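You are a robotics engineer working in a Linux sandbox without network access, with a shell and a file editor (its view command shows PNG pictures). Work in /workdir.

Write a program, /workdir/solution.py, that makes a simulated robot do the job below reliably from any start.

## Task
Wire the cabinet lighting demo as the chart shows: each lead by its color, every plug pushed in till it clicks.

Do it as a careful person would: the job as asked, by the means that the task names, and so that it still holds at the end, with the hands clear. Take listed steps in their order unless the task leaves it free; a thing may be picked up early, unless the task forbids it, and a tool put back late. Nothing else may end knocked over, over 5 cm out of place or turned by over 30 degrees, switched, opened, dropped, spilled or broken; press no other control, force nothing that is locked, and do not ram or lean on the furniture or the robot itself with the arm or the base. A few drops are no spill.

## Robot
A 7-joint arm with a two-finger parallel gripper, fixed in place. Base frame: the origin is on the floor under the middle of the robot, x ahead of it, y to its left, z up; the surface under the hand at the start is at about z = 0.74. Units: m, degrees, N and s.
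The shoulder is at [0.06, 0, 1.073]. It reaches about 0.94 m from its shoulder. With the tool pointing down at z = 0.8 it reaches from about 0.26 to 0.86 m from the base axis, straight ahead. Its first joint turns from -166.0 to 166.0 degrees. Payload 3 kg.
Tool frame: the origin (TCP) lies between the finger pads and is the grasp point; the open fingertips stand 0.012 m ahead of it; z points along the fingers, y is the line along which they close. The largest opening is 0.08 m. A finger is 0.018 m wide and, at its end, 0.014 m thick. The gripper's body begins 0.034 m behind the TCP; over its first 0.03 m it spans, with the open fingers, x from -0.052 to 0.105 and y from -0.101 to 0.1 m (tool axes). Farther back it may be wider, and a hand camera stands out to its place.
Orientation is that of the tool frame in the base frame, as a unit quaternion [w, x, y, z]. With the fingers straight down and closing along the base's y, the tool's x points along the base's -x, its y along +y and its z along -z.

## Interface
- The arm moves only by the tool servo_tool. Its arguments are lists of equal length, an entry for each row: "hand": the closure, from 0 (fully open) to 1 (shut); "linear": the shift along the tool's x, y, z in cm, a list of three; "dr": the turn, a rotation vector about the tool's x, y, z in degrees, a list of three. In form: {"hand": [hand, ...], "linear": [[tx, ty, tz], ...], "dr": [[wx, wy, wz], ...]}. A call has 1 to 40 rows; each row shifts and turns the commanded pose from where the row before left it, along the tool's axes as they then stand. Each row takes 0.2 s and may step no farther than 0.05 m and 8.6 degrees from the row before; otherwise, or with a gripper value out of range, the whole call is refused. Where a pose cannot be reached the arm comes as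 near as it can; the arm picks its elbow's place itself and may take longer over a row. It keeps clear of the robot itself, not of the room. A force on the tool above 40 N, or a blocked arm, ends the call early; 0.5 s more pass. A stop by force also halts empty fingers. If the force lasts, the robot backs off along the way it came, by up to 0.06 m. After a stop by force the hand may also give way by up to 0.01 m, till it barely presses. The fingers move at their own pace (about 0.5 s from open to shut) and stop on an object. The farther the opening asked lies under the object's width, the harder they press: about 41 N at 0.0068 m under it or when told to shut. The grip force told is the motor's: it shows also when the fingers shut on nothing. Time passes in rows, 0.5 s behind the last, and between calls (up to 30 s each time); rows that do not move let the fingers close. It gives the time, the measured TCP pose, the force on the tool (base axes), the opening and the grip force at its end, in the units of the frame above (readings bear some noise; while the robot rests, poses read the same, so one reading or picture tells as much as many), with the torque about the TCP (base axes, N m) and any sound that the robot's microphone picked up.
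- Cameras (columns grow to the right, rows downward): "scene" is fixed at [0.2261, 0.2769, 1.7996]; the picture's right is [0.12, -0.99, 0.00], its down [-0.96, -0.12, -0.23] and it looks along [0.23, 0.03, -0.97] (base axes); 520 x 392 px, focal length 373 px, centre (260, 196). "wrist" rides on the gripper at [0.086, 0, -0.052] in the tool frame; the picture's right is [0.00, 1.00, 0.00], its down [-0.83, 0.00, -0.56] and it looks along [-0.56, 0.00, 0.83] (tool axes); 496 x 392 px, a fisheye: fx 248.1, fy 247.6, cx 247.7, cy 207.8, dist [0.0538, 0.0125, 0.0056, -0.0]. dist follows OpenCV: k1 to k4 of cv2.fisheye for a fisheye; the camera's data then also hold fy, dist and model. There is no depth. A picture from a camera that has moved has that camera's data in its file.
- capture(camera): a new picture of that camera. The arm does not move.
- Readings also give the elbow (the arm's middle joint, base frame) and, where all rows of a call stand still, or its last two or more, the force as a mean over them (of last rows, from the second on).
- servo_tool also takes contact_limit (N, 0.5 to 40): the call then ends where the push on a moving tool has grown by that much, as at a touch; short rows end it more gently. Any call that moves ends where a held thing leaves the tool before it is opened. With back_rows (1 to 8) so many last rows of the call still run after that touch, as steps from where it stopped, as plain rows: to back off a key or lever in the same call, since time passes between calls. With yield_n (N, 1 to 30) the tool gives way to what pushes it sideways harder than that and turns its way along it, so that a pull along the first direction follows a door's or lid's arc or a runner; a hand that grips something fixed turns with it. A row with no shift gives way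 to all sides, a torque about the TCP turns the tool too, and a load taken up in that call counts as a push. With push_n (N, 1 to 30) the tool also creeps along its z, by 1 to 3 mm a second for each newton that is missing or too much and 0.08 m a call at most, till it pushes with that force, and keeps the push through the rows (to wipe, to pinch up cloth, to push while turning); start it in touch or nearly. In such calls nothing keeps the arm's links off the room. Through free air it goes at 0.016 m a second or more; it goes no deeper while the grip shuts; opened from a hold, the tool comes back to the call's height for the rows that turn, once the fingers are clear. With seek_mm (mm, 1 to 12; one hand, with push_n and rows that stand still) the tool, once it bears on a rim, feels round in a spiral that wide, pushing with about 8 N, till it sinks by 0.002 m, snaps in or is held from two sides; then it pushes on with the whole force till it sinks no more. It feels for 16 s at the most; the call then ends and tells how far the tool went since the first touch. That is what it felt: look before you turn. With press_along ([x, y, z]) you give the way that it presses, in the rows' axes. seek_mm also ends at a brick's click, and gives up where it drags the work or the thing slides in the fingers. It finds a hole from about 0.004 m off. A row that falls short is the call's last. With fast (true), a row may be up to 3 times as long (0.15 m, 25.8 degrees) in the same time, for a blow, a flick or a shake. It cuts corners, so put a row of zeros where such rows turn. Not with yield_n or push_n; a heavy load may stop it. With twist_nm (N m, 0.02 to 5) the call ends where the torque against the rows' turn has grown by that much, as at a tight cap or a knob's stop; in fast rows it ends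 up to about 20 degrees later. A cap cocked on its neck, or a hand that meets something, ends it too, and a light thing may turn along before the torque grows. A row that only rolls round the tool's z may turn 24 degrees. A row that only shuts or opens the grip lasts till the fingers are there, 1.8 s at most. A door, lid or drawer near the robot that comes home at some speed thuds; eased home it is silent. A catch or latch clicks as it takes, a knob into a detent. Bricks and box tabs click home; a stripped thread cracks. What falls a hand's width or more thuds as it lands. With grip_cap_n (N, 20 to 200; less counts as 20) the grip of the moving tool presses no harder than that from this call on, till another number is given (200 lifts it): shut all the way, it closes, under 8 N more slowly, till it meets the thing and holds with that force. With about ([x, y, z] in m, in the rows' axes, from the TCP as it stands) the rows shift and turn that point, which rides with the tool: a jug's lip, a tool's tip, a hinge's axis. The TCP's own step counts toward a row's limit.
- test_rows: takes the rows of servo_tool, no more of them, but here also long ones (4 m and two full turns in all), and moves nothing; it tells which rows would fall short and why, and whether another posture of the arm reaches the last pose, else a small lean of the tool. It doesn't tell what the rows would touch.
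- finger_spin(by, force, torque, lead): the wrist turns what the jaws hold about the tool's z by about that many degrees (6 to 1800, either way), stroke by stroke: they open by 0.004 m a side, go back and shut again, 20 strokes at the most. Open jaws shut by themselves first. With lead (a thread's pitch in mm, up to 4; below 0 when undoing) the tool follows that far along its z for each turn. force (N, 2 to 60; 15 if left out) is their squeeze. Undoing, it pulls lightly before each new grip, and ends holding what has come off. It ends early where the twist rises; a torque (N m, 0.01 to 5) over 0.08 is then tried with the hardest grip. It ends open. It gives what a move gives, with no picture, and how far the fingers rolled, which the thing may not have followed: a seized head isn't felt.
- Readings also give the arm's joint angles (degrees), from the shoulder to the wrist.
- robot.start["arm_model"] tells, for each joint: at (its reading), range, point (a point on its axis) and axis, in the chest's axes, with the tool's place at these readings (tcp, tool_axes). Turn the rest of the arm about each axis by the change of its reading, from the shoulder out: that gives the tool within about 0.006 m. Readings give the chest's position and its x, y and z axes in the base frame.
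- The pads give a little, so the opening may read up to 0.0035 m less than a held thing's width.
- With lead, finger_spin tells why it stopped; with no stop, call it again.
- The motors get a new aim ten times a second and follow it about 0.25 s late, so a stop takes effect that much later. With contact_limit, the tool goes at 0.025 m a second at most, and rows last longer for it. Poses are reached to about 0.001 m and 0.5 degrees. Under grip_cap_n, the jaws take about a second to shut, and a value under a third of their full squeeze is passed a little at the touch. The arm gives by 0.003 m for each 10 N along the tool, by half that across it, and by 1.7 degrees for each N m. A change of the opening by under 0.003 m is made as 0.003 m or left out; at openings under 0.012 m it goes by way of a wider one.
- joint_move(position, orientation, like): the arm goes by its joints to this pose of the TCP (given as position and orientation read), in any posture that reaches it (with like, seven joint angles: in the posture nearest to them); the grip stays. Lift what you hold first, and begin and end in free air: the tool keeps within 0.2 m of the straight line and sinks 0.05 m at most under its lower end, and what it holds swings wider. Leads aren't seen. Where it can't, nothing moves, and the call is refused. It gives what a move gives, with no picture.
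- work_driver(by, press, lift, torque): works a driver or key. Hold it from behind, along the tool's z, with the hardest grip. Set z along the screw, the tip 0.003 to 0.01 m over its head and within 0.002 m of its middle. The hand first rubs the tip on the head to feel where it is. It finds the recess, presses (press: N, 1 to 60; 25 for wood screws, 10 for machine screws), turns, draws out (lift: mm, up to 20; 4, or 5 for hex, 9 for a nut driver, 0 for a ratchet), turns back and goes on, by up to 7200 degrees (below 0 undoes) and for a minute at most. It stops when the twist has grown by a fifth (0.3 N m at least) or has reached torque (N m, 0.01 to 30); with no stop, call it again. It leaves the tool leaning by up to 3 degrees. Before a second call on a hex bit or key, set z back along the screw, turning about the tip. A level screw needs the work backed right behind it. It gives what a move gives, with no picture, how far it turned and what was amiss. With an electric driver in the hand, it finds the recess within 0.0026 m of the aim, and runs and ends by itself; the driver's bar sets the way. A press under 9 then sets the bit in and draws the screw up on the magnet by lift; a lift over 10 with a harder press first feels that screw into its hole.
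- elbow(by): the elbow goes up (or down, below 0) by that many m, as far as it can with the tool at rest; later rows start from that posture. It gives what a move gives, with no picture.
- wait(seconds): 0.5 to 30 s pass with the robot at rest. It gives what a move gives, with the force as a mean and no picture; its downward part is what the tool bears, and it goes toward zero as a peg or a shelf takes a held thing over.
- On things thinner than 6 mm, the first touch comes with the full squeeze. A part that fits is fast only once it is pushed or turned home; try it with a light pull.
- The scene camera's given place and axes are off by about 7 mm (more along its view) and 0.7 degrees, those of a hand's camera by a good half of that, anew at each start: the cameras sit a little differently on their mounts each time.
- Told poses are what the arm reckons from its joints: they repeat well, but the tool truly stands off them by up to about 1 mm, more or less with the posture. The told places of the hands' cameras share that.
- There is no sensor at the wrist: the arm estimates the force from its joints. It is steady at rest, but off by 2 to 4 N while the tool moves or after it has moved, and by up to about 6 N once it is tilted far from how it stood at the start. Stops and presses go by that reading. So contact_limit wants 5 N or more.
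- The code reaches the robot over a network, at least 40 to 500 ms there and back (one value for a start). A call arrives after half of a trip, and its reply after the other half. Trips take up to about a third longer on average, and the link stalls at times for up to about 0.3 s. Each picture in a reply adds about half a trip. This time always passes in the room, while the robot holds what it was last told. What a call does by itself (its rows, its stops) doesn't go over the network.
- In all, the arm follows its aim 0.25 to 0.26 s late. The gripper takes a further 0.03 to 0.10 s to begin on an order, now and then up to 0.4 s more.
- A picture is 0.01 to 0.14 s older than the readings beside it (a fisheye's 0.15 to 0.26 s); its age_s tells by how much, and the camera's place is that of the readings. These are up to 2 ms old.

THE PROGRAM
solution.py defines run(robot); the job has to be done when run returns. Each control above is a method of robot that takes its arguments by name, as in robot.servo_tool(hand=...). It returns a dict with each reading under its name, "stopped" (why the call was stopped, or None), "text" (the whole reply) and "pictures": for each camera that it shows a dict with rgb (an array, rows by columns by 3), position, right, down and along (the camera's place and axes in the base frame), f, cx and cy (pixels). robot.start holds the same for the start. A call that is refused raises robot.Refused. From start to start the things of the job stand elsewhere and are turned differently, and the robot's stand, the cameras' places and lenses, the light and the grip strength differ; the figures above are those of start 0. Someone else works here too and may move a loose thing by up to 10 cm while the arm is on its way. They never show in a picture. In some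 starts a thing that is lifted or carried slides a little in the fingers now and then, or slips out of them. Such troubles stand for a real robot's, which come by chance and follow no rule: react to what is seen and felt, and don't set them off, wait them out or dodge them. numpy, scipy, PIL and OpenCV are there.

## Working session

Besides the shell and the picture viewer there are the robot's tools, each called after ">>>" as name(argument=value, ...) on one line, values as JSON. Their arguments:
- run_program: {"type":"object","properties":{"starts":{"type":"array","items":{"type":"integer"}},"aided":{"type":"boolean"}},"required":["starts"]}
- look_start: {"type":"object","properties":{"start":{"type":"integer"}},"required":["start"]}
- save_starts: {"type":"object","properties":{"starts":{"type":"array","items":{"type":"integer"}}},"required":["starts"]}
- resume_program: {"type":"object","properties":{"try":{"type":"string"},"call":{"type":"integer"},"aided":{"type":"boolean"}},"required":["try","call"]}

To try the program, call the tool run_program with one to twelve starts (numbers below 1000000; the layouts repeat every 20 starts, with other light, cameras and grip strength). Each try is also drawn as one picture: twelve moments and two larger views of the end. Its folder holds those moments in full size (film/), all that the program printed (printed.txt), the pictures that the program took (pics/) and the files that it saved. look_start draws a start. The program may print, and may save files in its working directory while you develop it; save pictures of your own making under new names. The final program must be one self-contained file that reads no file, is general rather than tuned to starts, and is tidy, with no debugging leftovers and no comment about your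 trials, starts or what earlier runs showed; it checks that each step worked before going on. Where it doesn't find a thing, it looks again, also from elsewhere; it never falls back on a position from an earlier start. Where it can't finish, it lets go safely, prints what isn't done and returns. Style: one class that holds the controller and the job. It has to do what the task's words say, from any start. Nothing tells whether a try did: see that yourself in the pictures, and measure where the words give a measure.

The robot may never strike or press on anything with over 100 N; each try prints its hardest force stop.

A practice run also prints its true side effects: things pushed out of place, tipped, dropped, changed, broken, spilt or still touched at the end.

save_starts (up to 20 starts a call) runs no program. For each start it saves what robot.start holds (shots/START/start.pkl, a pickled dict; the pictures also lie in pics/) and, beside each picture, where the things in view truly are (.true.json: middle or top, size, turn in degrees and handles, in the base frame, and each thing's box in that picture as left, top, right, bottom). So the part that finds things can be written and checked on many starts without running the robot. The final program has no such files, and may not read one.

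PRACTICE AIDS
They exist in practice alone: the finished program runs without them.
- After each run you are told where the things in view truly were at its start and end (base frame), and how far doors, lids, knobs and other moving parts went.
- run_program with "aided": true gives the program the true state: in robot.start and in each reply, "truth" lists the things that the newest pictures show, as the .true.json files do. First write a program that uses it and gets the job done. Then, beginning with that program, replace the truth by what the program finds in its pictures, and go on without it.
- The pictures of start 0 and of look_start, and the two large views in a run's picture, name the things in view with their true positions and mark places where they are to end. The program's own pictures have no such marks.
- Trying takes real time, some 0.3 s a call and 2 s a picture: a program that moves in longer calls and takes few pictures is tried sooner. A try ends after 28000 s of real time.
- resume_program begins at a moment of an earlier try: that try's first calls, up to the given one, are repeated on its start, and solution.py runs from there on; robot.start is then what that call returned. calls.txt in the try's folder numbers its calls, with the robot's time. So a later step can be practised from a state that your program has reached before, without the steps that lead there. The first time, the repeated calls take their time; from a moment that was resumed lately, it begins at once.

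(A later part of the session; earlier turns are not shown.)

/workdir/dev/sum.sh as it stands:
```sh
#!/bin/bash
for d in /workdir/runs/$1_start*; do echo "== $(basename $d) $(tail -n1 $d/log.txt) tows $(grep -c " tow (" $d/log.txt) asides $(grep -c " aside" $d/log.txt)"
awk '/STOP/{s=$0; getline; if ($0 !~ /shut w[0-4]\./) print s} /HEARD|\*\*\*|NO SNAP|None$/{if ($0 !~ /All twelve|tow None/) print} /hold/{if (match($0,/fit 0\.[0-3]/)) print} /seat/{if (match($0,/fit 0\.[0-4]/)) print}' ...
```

```bash
/workdir/dev/sum.sh 011
```

```text
== 011_start1 real 705 cpu 18 tows 3 asides 3
  STOP t303 row 7: the force on the tool changed by as much as was aske w 0.0191 F [0.9, 0.3, -2.5] [ 0.44  -0.069  0.022]
*** Trying again: the fingers met something on their way down.
  STOP t329 row 8: the force on the tool changed by as much as was aske w 0.0191 F [1.3, -0.4, -0.1] [ 0.44  -0.069  0.022]
*** Trying again: the fingers met something on their way down.
  STOP t356 row 7: the force on the tool changed by as much as was aske w 0.0191 F [1.6, -1.3, -1.3] [ 0.44  -0.069  0.022]
*** Trying again: the fingers met something on their way down.
== 011_start11 real 602 cpu 13 tows 0 asides 2
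== 011_start12 real 711 cpu 16 tows 2 asides 4
  push [ 0.3 -4.1  0.1] -> [-0.1  5.4  0.4] 10.1s [-1. -7.  1.] NO SNAP
== 011_start13 real 723 cpu 15 tows 0 asides 4
  STOP t165 row 4: the force on the tool changed by as much as was aske w 0.0271 F [1.4, 0.4, -0.4] [ 0.552 -0.179  0.026]
  STOP t290 n the tool passed its limit at 40 N (the readings are from  w 0.024 F [-1.9, -0.9, -0.9] [ 0.624 -0.028  0.088]
*** Trying again: the arm was stopped on its way.
  STOP t525 row 10: the force on the tool changed by as much as was ask w 0.0271 F [1.2, -1.3, 0.3] [ 0.548 -0.077  0.018]
  STOP t562 row 10: the force on the tool changed by as much as was ask w 0.026 F [0.6, -0.9, 2.1] [ 0.471 -0.074  0.018]
== 011_start14 real 635 cpu 14 tows 1 asides 3
  STOP t165 row 11: the force on the tool changed by as much as was ask w 0.011 F [-2.9, -2.1, 1.8] [ 0.622 -0.105  0.018]
== 011_start15 real 706 cpu 15 tows 0 asides 5
  STOP t281 row 11: the force on the tool changed by as much as was ask w 0.0191 F [0.5, 0.7, -1.0] [ 0.428 -0.155  0.017]
  STOP t294 row 11: the force on the tool changed by as much as was ask w 0.0113 F [-0.4, 1.4, -2.0] [ 0.532 -0.154  0.019]
  push [-0.4 -4.1  0.7] -> [-0.6  8.7  1.4] 9.9s [ 1. -8. -2.] NO SNAP
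  STOP t450 row 2: the force on the tool changed by as much as was aske w 0.0113 F [-4.3, -3.2, -1.9] [ 0.791 -0.02   0.04 ]
  STOP t453 row 3: the force on the tool changed by as much as was aske w 0.0113 F [-7.2, -4.1, -1.3] [ 0.79  -0.024  0.04 ]
  push [-0.5  4.7  1.4] -> [-0.5  8.4  1.3] 9.5s [ 1. -7. -3.] NO SNAP
  STOP t464 row 3: the force on the tool changed by as much as was aske w 0.0113 F [1.4, -2.7, -3.1] [ 0.79 -0.02  0.04]
== 011_start16 real 622 cpu 16 tows 2 asides 3
  STOP t440 row 11: the force on the tool changed by as much as was ask w 0.027 F [1.7, 1.4, 0.1] [ 0.303 -0.102  0.017]
== 011_start17 real 820 cpu 18 tows 5 asides 4
  STOP t294 row 10: the force on the tool changed by as much as was ask w 0.019 F [-0.3, -1.0, 0.3] [ 0.317 -0.123  0.018]
  STOP t609 row 11: the force on the tool changed by as much as was ask w 0.019 F [0.1, -1.7, 1.0] [ 0.654 -0.162  0.018]
  STOP t648 row 11: the force on the tool changed by as much as was ask w 0.0269 F [-0.2, -0.8, 0.8] [ 0.599 -0.123  0.016]
  push [ 0.1 -4.3  0.3] -> [-0.2  6.8  0. ] 5.0s [  1. -10.   0.] NO SNAP
  STOP t668 row 3: the force on the tool changed by as much as was aske w 0.0112 F [-5.1, -6.1, 0.6] [ 0.575 -0.033  0.04 ]
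  push [ 0.8 -2.9  0.3] -> [-0.2  6.9  0.2] 17.7s [ 1. -9. -0.] NO SNAP
  STOP t690 row 2: the force on the tool changed by as much as was aske w 0.0112 F [-0.1, -2.0, 0.3] [ 0.576 -0.032  0.043]
== 011_start18 real 739 cpu 17 tows 5 asides 4
  STOP t289 row 9: the force on the tool changed by as much as was aske w 0.0162 F [-0.8, -0.3, 3.0] [ 0.381 -0.223  0.016]
*** Trying again: the fingers met something on their way down.
  STOP t316 row 10: the force on the tool changed by as much as was ask w 0.0162 F [-0.2, -0.3, 4.2] [ 0.381 -0.223  0.015]
*** Trying again: the fingers met something on their way down.
  STOP t344 row 10: the force on the tool changed by as much as was ask w 0.0162 F [-0.3, -0.9, 1.8] [ 0.382 -0.223  0.016]
*** Trying again: the fingers met something on their way down.
  STOP t792 n the tool passed its limit at 40 N (the readings are from  w 0.0243 F [1.9, -0.7, 0.5] [ 0.643 -0.029  0.089]
*** Stopped: the arm was stopped on its way.
== 011_start3 real 810 cpu 37 tows 4 asides 3
  push [ 0.2 -3.8 -0.6] -> [-0.5  8.5  0.4] 9.9s [-1. -8. -1.] NO SNAP
  STOP t131 row 2: the force on the tool changed by as much as was aske w 0.0113 F [-3.7, -3.6, 0.2] [ 0.306 -0.022  0.04 ]
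  STOP t134 row 4: the force on the tool changed by as much as was aske w 0.0113 F [-5.1, -4.1, 0.6] [ 0.306 -0.024  0.039]
  push [-0.2  5.  -0.1] -> [0.1 6.6 0.2] 16.8s [-1. -8. -1.] NO SNAP
  STOP t152 row 2: the force on the tool changed by as much as was aske w 0.0113 F [-1.5, -0.8, 1.5] [ 0.306 -0.023  0.041]
  push [-0.2 -4.2 -0.1] -> [-0.2  7.3  1.1] 10.9s [ 0. -8. -1.] NO SNAP
*** Trying again: the purple plug did not click in dimmer IN.
  STOP t167 row 2: the force on the tool changed by as much as was aske w 0.0113 F [-4.1, -3.6, 1.1] [ 0.306 -0.024  0.041]
 take (0.302 -0.003 b-6 f0.65 s1.00) v23 -> 3 cord 40 {} None
  STOP t188 row 10: the force on the tool changed by as much as was ask w 0.0164 F [-1.6, -0.2, 1.7] [ 0.231 -0.14   0.015]
*** Trying again: the fingers met something on their way down.
 take (0.302 -0.002 b-6 f0.67 s1.00) v24 -> 3 cord 40 {} None
  STOP t213 row 9: the force on the tool changed by as much as was aske w 0.0164 F [-1.3, -0.2, 0.9] [ 0.233 -0.141  0.015]
*** Trying again: the fingers met something on their way down.
  STOP t523 row 11: the force on the tool changed by as much as was ask w 0.0271 F [0.3, 1.4, -1.5] [ 0.695 -0.134  0.017]
  STOP t565 row 11: the force on the tool changed by as much as was ask w 0.0271 F [-0.3, 2.3, 1.0] [ 0.482 -0.082  0.017]
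  push [-0.1 -3.2  0.3] -> [-0.   5.3 -5.9] 15.3s [-0. -8. -2.] NO SNAP
 take (0.305 -0.003 b3 f0.54 s1.00) v68 -> 3 cord 40 {'yellow': 29} None
*** Trying again: the purple plug can't be taken where it lies.
 take (0.305 -0.003 b1 f0.54 s1.00) v69 -> 3 cord 40 {'yellow': 29} None
*** Trying again: the purple plug can't be taken where it lies.
 take (0.305 -0.003 b0 f0.54 s1.00) v70 -> 3 cord 40 {'yellow': 29} None
*** Trying again: the purple plug can't be taken where it lies.
 take (0.305 -0.003 b0 f0.54 s1.00) v71 -> 3 cord 40 {'yellow': 29} None
*** Trying again: the purple plug can't be taken where it lies.
 take (0.305 -0.003 b1 f0.57 s1.00) v72 -> 3 cord 40 {'yellow': 29} None
*** Trying again: the purple plug can't be taken where it lies.
 take (0.305 -0.003 b-0 f0.56 s1.00) v73 -> 3 cord 40 {'yellow': 29} None
*** Trying again: the purple plug can't be taken where it lies.
 take (0.305 -0.003 b-0 f0.63 s1.00) v74 -> 3 cord 40 {'yellow': 29} None
*** Trying again: the purple plug can't be taken where it lies.
 take (0.305 -0.003 b0 f0.56 s1.00) v75 -> 3 cord 40 {'yellow': 29} None
*** Trying again: the purple plug can't be taken where it lies.
 take (0.305 -0.003 b0 f0.56 s1.00) v76 -> 3 cord 40 {'yellow': 29} None
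*** Trying again: the purple plug can't be taken where it lies.
 take (0.305 -0.003 b-1 f0.56 s1.00) v77 -> 3 cord 40 {'yellow': 29} None
*** Trying again: the purple plug can't be taken where it lies.
 take (0.305 -0.003 b-0 f0.54 s1.00) v78 -> 3 cord 40 {'yellow': 29} None
*** Trying again: the purple plug can't be taken where it lies.
 take (0.305 -0.003 b0 f0.59 s1.00) v79 -> 3 cord 40 {'yellow': 29} None
*** Trying again: the purple plug can't be taken where it lies.
 take (0.305 -0.003 b-0 f0.56 s1.00) v80 -> 3 cord 40 {'yellow': 29} None
*** Trying again: the purple plug can't be taken where it lies.
 take (0.305 -0.003 b0 f0.54 s1.00) v81 -> 3 cord 40 {'yellow': 29} None
*** Trying again: the purple plug can't be taken where it lies.
 take (0.305 -0.002 b1 f0.57 s1.00) v82 -> 3 cord 40 {'yellow': 29} None
*** Trying again: the purple plug can't be taken where it lies.
 take (0.305 -0.003 b-1 f0.54 s1.00) v83 -> 3 cord 40 {'yellow': 29} None
*** Trying again: the purple plug can't be taken where it lies.
 take (0.305 -0.003 b0 f0.54 s1.00) v84 -> 3 cord 40 {'yellow': 29} None
*** Trying again: the purple plug can't be taken where it lies.
 take (0.305 -0.003 b-0 f0.56 s1.00) v85 -> 3 cord 40 {'yellow': 29} None
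*** Trying again: the purple plug can't be taken where it lies.
 take (0.305 -0.003 b-0 f0.57 s1.00) v86 -> 3 cord 40 {'yellow': 29} None
*** Trying again: the purple plug can't be taken where it lies.
 take (0.305 -0.003 b1 f0.59 s1.00) v87 -> 3 cord 40 {'yellow': 29} None
*** Trying again: the purple plug can't be taken where it lies.
 take (0.305 -0.003 b0 f0.56 s1.00) v88 -> 3 cord 40 {'yellow': 29} None
*** Trying again: the purple plug can't be taken where it lies.
 take (0.305 -0.003 b0 f0.56 s1.00) v89 -> 3 cord 40 {'yellow': 29} None
*** Trying again: the purple plug can't be taken where it lies.
 take (0.305 -0.003 b0 f0.54 s1.00) v90 -> 3 cord 40 {'yellow': 29} None
*** Trying again: the purple plug can't be taken where it lies.
 take (0.305 -0.003 b0 f0.57 s1.00) v91 -> 3 cord 40 {'yellow': 29} None
*** Trying again: the purple plug can't be taken where it lies.
 take (0.304 -0.003 b-7 f0.56 s1.00) v92 -> 3 cord 40 {'yellow': 29} None
*** Trying again: the purple plug can't be taken where it lies.
 take (0.305 -0.003 b1 f0.57 s1.00) v93 -> 3 cord 40 {'yellow': 29} None
*** Trying again: the purple plug can't be taken where it lies.
 take (0.305 -0.003 b0 f0.57 s1.00) v94 -> 3 cord 40 {'yellow': 29} None
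*** Trying again: the purple plug can't be taken where it lies.
*** Not wired: dimmer IN.
== 011_start5 real 751 cpu 17 tows 4 asides 2
  STOP t365 row 10: the force on the tool changed by as much as was ask w 0.0192 F [-0.9, -1.0, -1.8] [ 0.704 -0.137  0.018]
  push [-0.4 -4.2  0. ] -> [-0.7  5.  -4.8] 12.6s [  0. -10.  -2.] NO SNAP
  push [-0.  -4.4  0. ] -> [-0.6  5.7 -3.1] 5.5s [ -2. -10.  -1.] NO SNAP
  push [-0.2 -4.5 -0.1] -> [-1.1  6.8 -3.2] 6.8s [  0. -11.  -1.] NO SNAP
*** Trying again: the green plug did not click in lights PLINTH.
== 011_start7 real 663 cpu 14 tows 1 asides 2
  push [-0.6 -4.3  0.1] -> [-0.1  6.5 -0.4] 9.3s [  0. -10.   1.] NO SNAP
```

```bash
cd /workdir/runs; for s in 1 12 13 17 18; do echo == $s; grep -n -B4 -A2 "passed its limit" 011_start$s/log.txt | cut -c1-140; done; echo; grep -B12 -A4 "NO SNAP" 011_start15/log.txt | cut -c1-140 | tail -22; sed -n 8,30p 011_start3/log.txt | cut -c1-140
```

```text
== 1
35-  push [-0.2 -4.2 -0.5] -> [-0.4  9.8 -0.4] 4.1s [ 0. -9. -0.] OK
36-GREEN t237 v29 (0.436 -0.064 b2 f0.89 s0.99) (0.517 -0.062 b2 f0.89 s0.93)
37- take (0.517 -0.062 b2 f0.89 s0.93) v29 -> None cord 36 {'red': 2} clut 46 tilt 20 back 2 sw 0 op 19
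38- tow ('4.2', array([ 0.52 , -0.14 ,  0.012]), array([-0.003, -0.09 ,  0.   ]), array([ 0.519, -0.148,  0.006]))
39:  STOP t245 row 10: the force on the tool passed its limit at 40 N (the w 0.0162 F [-0.1, 0.1, -1.7] [ 0.52  -0.14   0.012]
40-  shut w2.3 h12.1
41-GREEN t259 v30 (0.437 -0.064 b2 f0.89 s1.00) (0.525 -0.145 b-7 f0.89 s0.99)
== 12
71-  push [ 0.3 -3.7  0. ] -> [-0.3 11.2 -0.7] 4.4s [-0. -9.  1.] OK
72-PURPLE t503 v48 (0.186 -0.132 b-0 f0.89 s0.99) (0.338 -0.136 b-15 f0.42 s0.88)
73- take (0.338 -0.135 b-9 f0.86 s0.91) v49 -> 3 cord 40 {} clut 115 tilt 15 back 5 sw 0 op 26
74- tow ('3.5', array([ 0.326, -0.192,  0.012]), array([-0.017, -0.073,  0.   ]), array([ 0.323, -0.205,  0.006]))
75:  STOP t517 row 1: the force on the tool passed its limit at 40 N (the  w 0.0025 F [0.5, 0.5, 0.4] [ 0.326 -0.192  0.012]
76-  shut w2.5 h12.3
77-PURPLE t529 v50 (0.186 -0.132 b7 f0.85 s0.99) (0.324 -0.207 b-14 f0.90 s1.00)
--
88-  push [ 0.1 -4.4 -0.1] -> [-0.5  9.6 -0.4] 4.6s [-0. -9.  1.] OK
89-YELLOW t611 v57 (0.040 -0.079 b-15 f0.89 s1.00) (0.118 -0.099 b-13 f0.77 s0.85)
90- take (0.118 -0.099 b-13 f0.77 s0.85) v57 -> None cord 35 {'purple': -1} clut 57 tilt 20 back 2 sw 0 op 19
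91- tow ('2.7', array([ 0.107, -0.147,  0.012]), array([-0.014, -0.058,  0.   ]), array([ 0.105, -0.155,  0.006]))
92:  STOP t621 row 11: the force on the tool passed its limit at 40 N (the w 0.0163 F [0.5, 0.7, -0.2] [ 0.106 -0.147  0.012]
93-  shut w2.5 h12.3
94-YELLOW t634 v58 (0.040 -0.080 b-15 f0.89 s1.00) (0.106 -0.156 b-13 f0.87 s1.00)
== 13
33-  hover v27 [ 0.9  0.1 -0.7] [ 1. -0. -0.] fit 0.86
34-  shut w11.1 h16.3
35-  hold v28 d [1.1 0.8 0.5] [ 0.2 -0.1 -0. ] fit 0.80 w 0.0111 F [ 3. -2.  1.]
36-  push [-0.7 -3.7 -0.3] -> [ 0.1 11.4 -0.6] 4.7s [  1. -10.  -1.] OK
37:  STOP t290 n the tool passed its limit at 40 N (the readings are from  w 0.024 F [-1.9, -0.9, -0.9] [ 0.624 -0.028  0.088]
38-*** Trying again: the arm was stopped on its way.
39-PURPLE t299 v29 (0.173 -0.059 b-19 f0.89 s0.99) (0.249 -0.085 b-19 f0.88 s0.98)
== 17
64-  shut w11.6 h14.3
65-GREEN t416 v43 (0.363 -0.150 b1 f0.85 s0.89) (0.564 -0.100 b-20 f0.92 s0.99)
66- take (0.364 -0.150 b-0 f0.61 s0.81) v44 -> 7 cord 40 {'orange': 1} clut 142 tilt 15 back 5 sw 0 op 26
67- tow ('4.7', array([ 0.38 , -0.22 ,  0.012]), array([-0.007, -0.075,  0.   ]), array([ 0.377, -0.217,  0.006]))
68:  STOP t430 row 1: the force on the tool passed its limit at 40 N (the  w 0.002 F [-0.6, -0.1, 0.3] [ 0.38  -0.221  0.013]
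69-  shut w2.0 h12.5
70-GREEN t443 v45 (0.339 -0.227 b34 f0.91 s1.00) (0.542 -0.129 b-23 f0.88 s1.00)
== 18
123-  hover v69 [ 0.5  0.1 -0.4] [-0.  3. -0.] fit 0.87
124-  shut w11.3 h15.2
125-  hold v70 d [0.  0.7 2. ] [-0.1  0.9 -0. ] fit 0.44 w 0.0113 F [0. 2. 2.]
126-  push [-0.8 -3.5 -0.4] -> [ 0.2 10.7  0.5] 4.5s [-2. -9.  2.] OK
127:  STOP t792 n the tool passed its limit at 40 N (the readings are from  w 0.0243 F [1.9, -0.7, 0.5] [ 0.643 -0.029  0.089]
128-*** Stopped: the arm was stopped on its way.
129-*** All twelve plugs clicked in as the chart shows.

  shut w11.3 h15.2
GREEN t370 v36 (0.473 -0.101 b12 f0.91 s0.99) (0.623 -0.099 b-1 f0.90 s1.00)
 take (0.473 -0.100 b11 f0.88 s0.99) v37 -> 7 cord 37 {} clut 0 tilt 15 back 5 sw 0 op 26
  hover v38 [ 0.2  0.1 -0.2] [ 0.  2. -1.] fit 0.88
  shut w11.3 h15.7
  hold v39 d [-0.4  0.8  0.7] [ 0.1 -0.4 -0.1] fit 0.84 w 0.0113 F [ 0.  1. -1.]
  push [-0.1 -3.9 -0.1] -> [ 0.1 10.9 -0. ] 4.7s [-1. -8. -1.] OK
GREEN t410 v40 (0.627 -0.097 b-7 f0.86 s0.99)
 take (0.627 -0.097 b-7 f0.86 s0.99) v40 -> 11 cord 40 {} clut 0 tilt 20 back 5 sw 0 op 26
  hover v41 [ 0.5  0.3 -0.3] [-0.  1. -1.] fit 0.84
  shut w11.3 h15.4
  hold v42 d [-0.3  1.3  1.7] [-0.   0.9 -0.1] fit 0.48 w 0.0113 F [-1.  1. -1.]
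  push [-0.4 -4.1  0.7] -> [-0.6  8.7  1.4] 9.9s [ 1. -8. -2.] NO SNAP
  STOP t450 row 2: the force on the tool changed by as much as was aske w 0.0113 F [-4.3, -3.2, -1.9] [ 0.791 -0.02   0.04 ]
  hold v43 d [-0.3 -0.4 -0.1] [-0.  -0.2  0. ] fit 0.50 w 0.0113 F [ 4.  1. -5.]
  STOP t453 row 3: the force on the tool changed by as much as was aske w 0.0113 F [-7.2, -4.1, -1.3] [ 0.79  -0.024  0.04 ]
  push [-0.5  4.7  1.4] -> [-0.5  8.4  1.3] 9.5s [ 1. -7. -3.] NO SNAP
  STOP t464 row 3: the force on the tool changed by as much as was aske w 0.0113 F [1.4, -2.7, -3.1] [ 0.79 -0.02  0.04]
  hold v44 d [-0.3  0.2  0.1] [-0.1  0.  -0. ] fit 0.49 w 0.0113 F [ 6.  4. -5.]
  push [-1.6 -3.8  1.4] -> [-0.6  9.2  1.1] 9.5s [ 2. -6. -4.] OK
ORANGE t488 v45 (0.323 -0.072 b2 f0.88 s1.00) (0.403 -0.068 b5 f0.90 s1.00)
 take (0.136 -0.090 b4 f0.89 s0.98) v14 -> 0 cord 39 {} clut 0 tilt 15 back 5 sw 0 op 26
  hover v15 [ 0.5  0.2 -0.7] [ 0.  0. -0.] fit 0.88
  shut w11.3 h14.9
  hold v16 d [-0.1  1.3  1.4] [ 0.2 -0.5 -0.1] fit 0.80 w 0.0113 F [-0. -2. -0.]
  push [ 0.7 -4.6  0.2] -> [ 0.3 10.4 -0.8] 4.6s [ -1. -10.   0.] OK
PURPLE t94 v17 (0.214 -0.082 b-20 f0.87 s0.98)
 take (0.214 -0.082 b-20 f0.87 s0.98) v17 -> 3 cord 40 {} clut 0 tilt 15 back 5 sw 0 op 26
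  hover v18 [ 0.3 -0.1 -0.2] [0. 2. 0.] fit 0.87
  shut w11.3 h15.0
  hold v19 d [0.1 1.4 1.4] [-0.1  0.2  0.1] fit 0.80 w 0.0113 F [-2. -1. -0.]
  push [ 0.2 -3.8 -0.6] -> [-0.5  8.5  0.4] 9.9s [-1. -8. -1.] NO SNAP
  STOP t131 row 2: the force on the tool changed by as much as was aske w 0.0113 F [-3.7, -3.6, 0.2] [ 0.306 -0.022  0.04 ]
  hold v20 d [ 0.2 -0.1 -0.3] [-0.   2.2 -0.2] fit 0.62 w 0.0113 F [ 0. -5.  0.]
  STOP t134 row 4: the force on the tool changed by as much as was aske w 0.0113 F [-5.1, -4.1, 0.6] [ 0.306 -0.024  0.039]
  push [-0.2  5.  -0.1] -> [0.1 6.6 0.2] 16.8s [-1. -8. -1.] NO SNAP
  STOP t152 row 2: the force on the tool changed by as much as was aske w 0.0113 F [-1.5, -0.8, 1.5] [ 0.306 -0.023  0.041]
  hold v21 d [-0.1  0.  -0.5] [-0.   2.6  0.2] fit 0.82 w 0.0113 F [-0. -1.  2.]
  push [-0.2 -4.2 -0.1] -> [-0.2  7.3  1.1] 10.9s [ 0. -8. -1.] NO SNAP
*** Trying again: the purple plug did not click in dimmer IN.
  STOP t167 row 2: the force on the tool changed by as much as was aske w 0.0113 F [-4.1, -3.6, 1.1] [ 0.306 -0.024  0.041]
  STOP t168 row 2: the force on the tool changed by as much as was aske w 0.0113 F [-2.9, -3.5, 1.9] [ 0.306 -0.024  0.041]
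PURPLE t175 v22 (0.318 0.001 b4 f0.69 s0.98)
 take (0.302 -0.003 b-6 f0.65 s1.00) v23 -> 3 cord 40 {} None
```

```bash
cd /workdir && ls && wc -l src/*.py && cat build.sh && cat src/00_head.py src/10_arm.py
```

```text
__pycache__
build.sh
dev
pics
runs
shots
solution.py
src
start0
  146 src/00_head.py
  143 src/10_arm.py
   77 src/20_eyes.py
  170 src/30_row.py
  127 src/40_plugs.py
   51 src/50_cords.py
  315 src/60_job.py
    3 src/90_tail.py
 1032 total
#!/bin/bash
# usage: build.sh [dev tail file]
cd /workdir
if [ -n "$1" ]; then cat src/[0-8]*.py dev/dbg.py $1 > solution.py; else cat src/*.py > solution.py; fi
cat src/[0-8]*.py > dev/core.py
python3 -m py_compile solution.py
"""Wires the cabinet lighting demo: six leads, twelve plugs, each pushed in till it clicks.

Places are given in the base frame, or in the frame of the row of devices: s runs along the
row from the driver's left end, n into the devices from their fronts, h up from the table.
A plug's frame has its origin in the middle of the body, x toward the pin and z up.
"""
from collections import Counter
from itertools import product
from types import SimpleNamespace

import cv2
import numpy as np
from scipy.optimize import least_squares
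from scipy.spatial.transform import Rotation

UP = np.array([0.0, 0.0, 1.0])
TABLE_Z = 0.74
TABLE_FRONT = -0.26

# The demo: driver, sensor, dimmer, splitter and lights, as (least, most) corners in s, n, h.
DEVICES = np.array([[(0.000, 0, 0), (0.100, 0.06, 0.07)], [(0.135, 0, 0), (0.195, 0.06, 0.07)],
                    [(0.230, 0, 0), (0.380, 0.06, 0.07)], [(0.417, 0, 0), (0.605, 0.06, 0.07)],
                    [(0.641, 0, 0), (0.831, 0.11, 0.08)]])
CABINET = np.array([(0.641, 0.011, 0.0), (0.831, 0.11, 0.24)])
CHART_ROOM = np.array([(-0.1, 0.065, 0.0), (0.85, 0.5, 0.34)])
SOCKET_S = np.array([0.070, 0.165, 0.258, 0.305, 0.352, 0.444, 0.488, 0.532, 0.576, 0.680, 0.735, 0.790])
SOCKET_H = 0.030
SOCKET_NAMES = ("driver OUT", "sensor OUT", "dimmer DOOR", "dimmer IN", "dimmer OUT", "splitter IN",
                "splitter A", "splitter B", "splitter C", "lights SPOT", "lights SHELF", "lights PLINTH")

# The leads: hue ranges in degrees, and the plug's measures.
HUES = {"red": (-25, 13), "orange": (13, 37), "yellow": (37, 66), "green": (100, 152),
        "blue": (195, 243), "purple": (250, 305)}
BODY = np.array([0.014, 0.006, 0.006])
EDGE_RADIUS = 0.0015
CORD_LENGTH = 0.33
CORD_STEP = 0.004
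SLACK = 0.2  # How far a plug may be taken from its partner without dragging it along.
CORD_PULL = 9
PUSH = 22

# The hand without its fingers, as boxes in the tool frame.
HAND = np.array([[(-0.021, -0.103, -0.06), (0.021, 0.103, -0.033)],
                 [(-0.032, -0.103, -0.145), (0.032, 0.103, -0.06)],
                 [(-0.053, -0.017, -0.088), (-0.030, 0.017, -0.049)],
                 [(0.076, -0.013, -0.080), (0.098, 0.013, -0.045)],
                 [(0.098, -0.013, -0.080), (0.110, 0.013, -0.058)],
                 [(-0.046, -0.046, -0.29), (0.046, 0.046, -0.10)]])


class Trouble(Exception):
    """A step did not go as it should."""


class Wiring:
    """The arm's controller, its eyes and the job."""

    def __init__(self, robot):
        self.robot = robot
        self.take(robot.start)
        model, chest = robot.start["arm_model"], np.array(robot.start["chest position"])
        self.joint_zero = np.radians(model["at"])
        self.joint_range = np.radians(model["range"])
        self.joint_points = np.array(model["point"]) + chest
        self.joint_axes = self.unit(np.array(model["axis"]))
        self.tcp_zero = np.array(model["tcp"]) + chest
        self.axes_zero = Rotation.from_matrix(np.array(model["tool_axes"]).T).as_matrix()
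        self.hand_points = np.vstack([self.box_edges(*box) for box in HAND])
        self.opening = self.width
        self.mount = np.zeros(6)
        self.white = np.ones(3)
        self.origin, self.row = None, None
        self.sockets = None
        self.wanted = None
        self.plugged = set()
        self.loose = {}
        self.lies_under = {}
        self.shifts, self.tows, self.setbacks = Counter(), Counter(), Counter()

    # ---------------------------------------------------------------- geometry

    @staticmethod
    def unit(v):
        return v / np.maximum(np.linalg.norm(v, axis=-1, keepdims=True), 1e-12)

    @staticmethod
    def turn(rotvec):
        return Rotation.from_rotvec(rotvec).as_matrix()

    @staticmethod
    def rotvec(matrix):
        return Rotation.from_matrix(matrix).as_rotvec()

    @staticmethod
    def box_edges(low, high, step=0.01):
        """Points along the twelve edges of a box."""
        points = []
        for axis in range(3):
            line = np.linspace(low[axis], high[axis], int((high[axis] - low[axis]) / step) + 2)
            points += product(*[line if k == axis else (low[k], high[k]) for k in range(3)])
        return np.unique(np.array(points), axis=0)

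    def set_row(self, origin, heading):
        ahead = np.array([np.cos(heading), np.sin(heading), 0.0])
        self.origin = np.array(origin, float)
        self.row = np.array([np.cross(ahead, UP), ahead, UP]).T

    def world(self, place):
        return self.origin + np.asarray(place, float) @ self.row.T

    def local(self, point):
        return (np.asarray(point, float) - self.origin) @ self.row

    def heading(self, degrees):
        """The level direction that many degrees to the left of straight into the devices."""
        return self.turn(np.radians(degrees) * UP) @ self.row[:, 1]

    def bearing(self, direction):
        s, n, _ = direction @ self.row
        return np.degrees(np.arctan2(-s, n))

    def hand_axes(self, ahead, tilt):
        """Tool axes with the camera behind and the fingers swung by tilt degrees toward ahead."""
        sin, cos = np.sin(np.radians(tilt)), np.cos(np.radians(tilt))
        side = self.unit(np.cross(UP, ahead))
        above = np.cross(ahead, side)
        return np.array([-cos * ahead - sin * above, side, sin * ahead - cos * above]).T

    @staticmethod
    def finger_boxes(opening):
        boxes = []
        for inner, outer, back, front in ((0, 0.015, -0.012, 0.012), (0.008, 0.028, -0.034, -0.010)):
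            inner, outer = opening / 2 + inner, opening / 2 + outer
            boxes += [((-0.0095, inner, back), (0.0095, outer, front)),
                      ((-0.0095, -outer, back), (0.0095, -inner, front))]
        return boxes

    def clearance(self, position, axes, opening):
        """The least distance from the hand to the devices and the plugs that are in."""
        fingers = [self.box_edges(*box) for box in self.finger_boxes(opening)]
        points = self.local(position + np.vstack([self.hand_points] + fingers) @ axes.T)
        plugs = [np.array([(-0.007, -0.04, 0), (0.007, 0, 0.037)]) + (SOCKET_S[k], 0, 0) for k in self.plugged]
        boxes = np.array([*DEVICES, CABINET, CHART_ROOM, *plugs])
        gaps = np.maximum(boxes[:, None, 0] - points, points - boxes[:, None, 1])
        return np.linalg.norm(np.maximum(gaps, 0), axis=-1).min()

    # ---------------------------------------------------------------- the arm

    def forward(self, joints):
        """The tool's position, its axes and the Jacobian at these joint angles."""
        axes, shift = np.eye(3), np.zeros(3)
        points, spins = [], []
        turns = self.turn(self.joint_axes * (joints - self.joint_zero)[:, None])
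        for point, axis, turn in zip(self.joint_points, self.joint_axes, turns):
            points.append(axes @ point + shift)
            spins.append(axes @ axis)
            shift = shift + axes @ (point - turn @ point)
            axes = axes @ turn
        position = axes @ self.tcp_zero + shift
        jacobian = np.vstack([np.cross(spins, position - np.array(points)).T, np.array(spins).T])
        return position, axes @ self.axes_zero, jacobian

    def solve(self, position, axes, joints, ease=False):
        """Joint angles for a pose, from a guess; with ease, the elbow also seeks its best place."""
        low, high = self.joint_range.T
        for _ in range(60):
            at, frame, jacobian = self.forward(joints)
            error = np.r_[position - at, self.rotvec(axes @ frame.T)]
            step = jacobian.T @ np.linalg.solve(jacobian @ jacobian.T + 1e-4 * np.eye(6), error)
            if ease:
                pull = -joints * (0, 0, 1, 0, 1, 0, 0)
                pull += 4 * (np.maximum(low + 0.4 - joints, 0) - np.maximum(joints - high + 0.4, 0))
                free = np.linalg.svd(jacobian)[2][-1]
                step += 0.4 * free * (free @ pull)
            joints = np.clip(joints + step * min(1, 0.3 / (np.abs(step).max() + 1e-9)), low, high)
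            if np.abs(step).max() < 1e-3:
                break
        return joints if np.linalg.norm(error) < 2e-3 else None

    def margin(self, joints):
        """Degrees to the nearest end of a joint; the elbow ends where the arm is stretched."""
        low, high = self.joint_range.T
        return np.degrees(min((joints - low).min(), (high - joints).min(), joints[3] - 0.45))

    def posture(self, position, axes):
        """An easy posture for a pose, or None if it is out of comfortable reach."""
        azimuth = np.arctan2(position[1], position[0] - self.joint_points[0, 0])
        twist = (np.arctan2(axes[0, 1], -axes[1, 1]) + 2 * np.pi - azimuth) % (2 * np.pi) - np.pi
        roll = -twist if -twist < self.joint_range[6, 1] else -twist - 2 * np.pi
        joints = self.solve(position, axes, np.array([azimuth, 0.4, 0, 2.0, 0, 0.4, roll]), ease=True)
        return joints if joints is not None and self.margin(joints) > 6 else None

    def take(self, reply):
        w, x, y, z = reply["orientation"]
        self.position = np.array(reply["position"])
        self.axes = Rotation.from_quat([x, y, z, w]).as_matrix()
        self.joints = np.radians(reply["joint angles"])
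        self.width = reply["grip_width"]
        self.force = np.array(reply.get("mean force", reply["force"]))
        return reply

    def between(self, start, end, share):
        return (start[0] + share * (end[0] - start[0]),
                start[1] @ self.turn(share * self.rotvec(start[1].T @ end[1])))

    def servo(self, shifts, turns, **options):
        closure = float(np.clip(1 - self.opening / 0.08, 0, 1))
        return self.take(self.robot.servo_tool(
            hand=[closure] * len(shifts), linear=(100 * np.array(shifts, float)).tolist(),
            dr=np.degrees(np.array(turns, float)).tolist(), **options))

    def slide(self, position, axes=None, step=0.02, **options):
        """Moves the tool on a straight line; tells whether it got there without a stop."""
        axes = self.axes if axes is None else axes
        shift, turn = self.axes.T @ (position - self.position), self.rotvec(self.axes.T @ axes)
        rows = int(np.clip(np.ceil(max(np.linalg.norm(shift) / step, np.linalg.norm(turn) / 0.08)), 1, 39))
        shifts = [self.turn(-turn * k / rows) @ shift / rows for k in range(rows)]
        reply = self.servo(shifts + [np.zeros(3)], [turn / rows] * rows + [np.zeros(3)], **options)
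        return not reply["stopped"] and np.linalg.norm(self.position - position) < 0.006

    def grip(self, opening):
        self.opening = opening
        self.servo(np.zeros((2, 3)), np.zeros((2, 3)))

    def swing(self, position, axes, joints, stray):
        """Goes to a posture by joint moves, so short that the tool stays near the straight line."""
        start, end, first = self.forward(self.joints)[:2], (position, axes), self.joints
        for parts in (1, 2, 3, 4, 6, 8, 12):
            poses = [self.between(start, end, k / parts) for k in range(1, parts + 1)]
            path = [first] + [self.solve(*pose, first + (joints - first) * (k + 1) / parts)
                              for k, pose in enumerate(poses)]
            if any(q is None for q in path):
                continue
            off = 0
            for k in range(parts):
                at, frame, _ = self.forward((path[k] + path[k + 1]) / 2)
                due, due_frame = self.between(start, end, (k + 0.5) / parts)
                off = max(off, np.linalg.norm(at - due) + 0.1 * np.linalg.norm(self.rotvec(frame.T @ due_frame)))
            if off < stray:
                break
        else:
            raise Trouble("the arm finds no way there")
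        for (at, frame), like in zip(poses, path[1:]):
            x, y, z, w = Rotation.from_matrix(frame).as_quat().tolist()
            reply = self.take(self.robot.joint_move(position=at.tolist(), orientation=[w, x, y, z],
                                                    like=np.degrees(like).tolist()))
            if reply["stopped"]:
                raise Trouble("the arm was stopped on its way")

    def route(self, position, axes):
        """Poses that lead the hand there on straight lines, round the devices where they are in the way."""
        start, end = (self.position, self.axes), (position, axes)
        for back, lift in ((0, 0), (0.04, 0.01), (0.08, 0.02), (0.04, 0.08), (0.14, 0.08), (0.08, 0.25)):
            middle = self.between(start, end, 0.5)
            middle = (middle[0] + self.row @ (0, -back, lift), middle[1])
            room = [self.clearance(*self.between(*leg, share), self.opening)
                    for leg in ((start, middle), (middle, end)) for share in np.linspace(0, 1, 8)]
            if min(room) >= min(0.015, 0.7 * room[0], 0.7 * room[-1]) and self.posture(*middle) is not None:
                return [middle, end] if back else [end], np.median(room)
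        raise Trouble("the hand finds no free way")

    def travel(self, position, axes):
        """Takes the empty hand to a pose in free air."""
        if self.posture(position, axes) is None:
            raise Trouble("a pose is out of reach")
        poses, room = self.route(position, axes)
        low = min(self.position[2], position[2]) - self.origin[2] - 0.04
        for pose in poses:
            self.swing(*pose, self.posture(*pose), np.clip(min(room, low) / 3, 0.004, 0.03))

    def carry(self, position, axes):
        """Takes a held thing to a pose, stopping if its cord catches; the elbow is set right on the way."""
        for end in self.route(position, axes)[0]:
            start = (self.position, self.axes)
            way = max(np.linalg.norm(end[0] - start[0]) / 0.09, np.linalg.norm(self.rotvec(start[1].T @ end[1])) / 0.35)
            for share in np.linspace(0, 1, int(way) + 2)[1:]:
                if not self.slide(*self.between(start, end, share), step=0.005, contact_limit=CORD_PULL):
                    raise Trouble("the plug was stopped on its way")
                easy = self.posture(self.position, self.axes)
                if easy is not None and np.abs(easy - self.joints).max() > 0.35:
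                    self.swing(self.position, self.axes, easy, 0.003)

    def first_pose(self, poses, room=0.012):
        """The first of these poses that is free and in reach."""
        for pose in poses:
            if self.clearance(*pose, self.opening) > room and self.posture(*pose) is not None:
                return pose
        raise Trouble("there is no place to look from")
```

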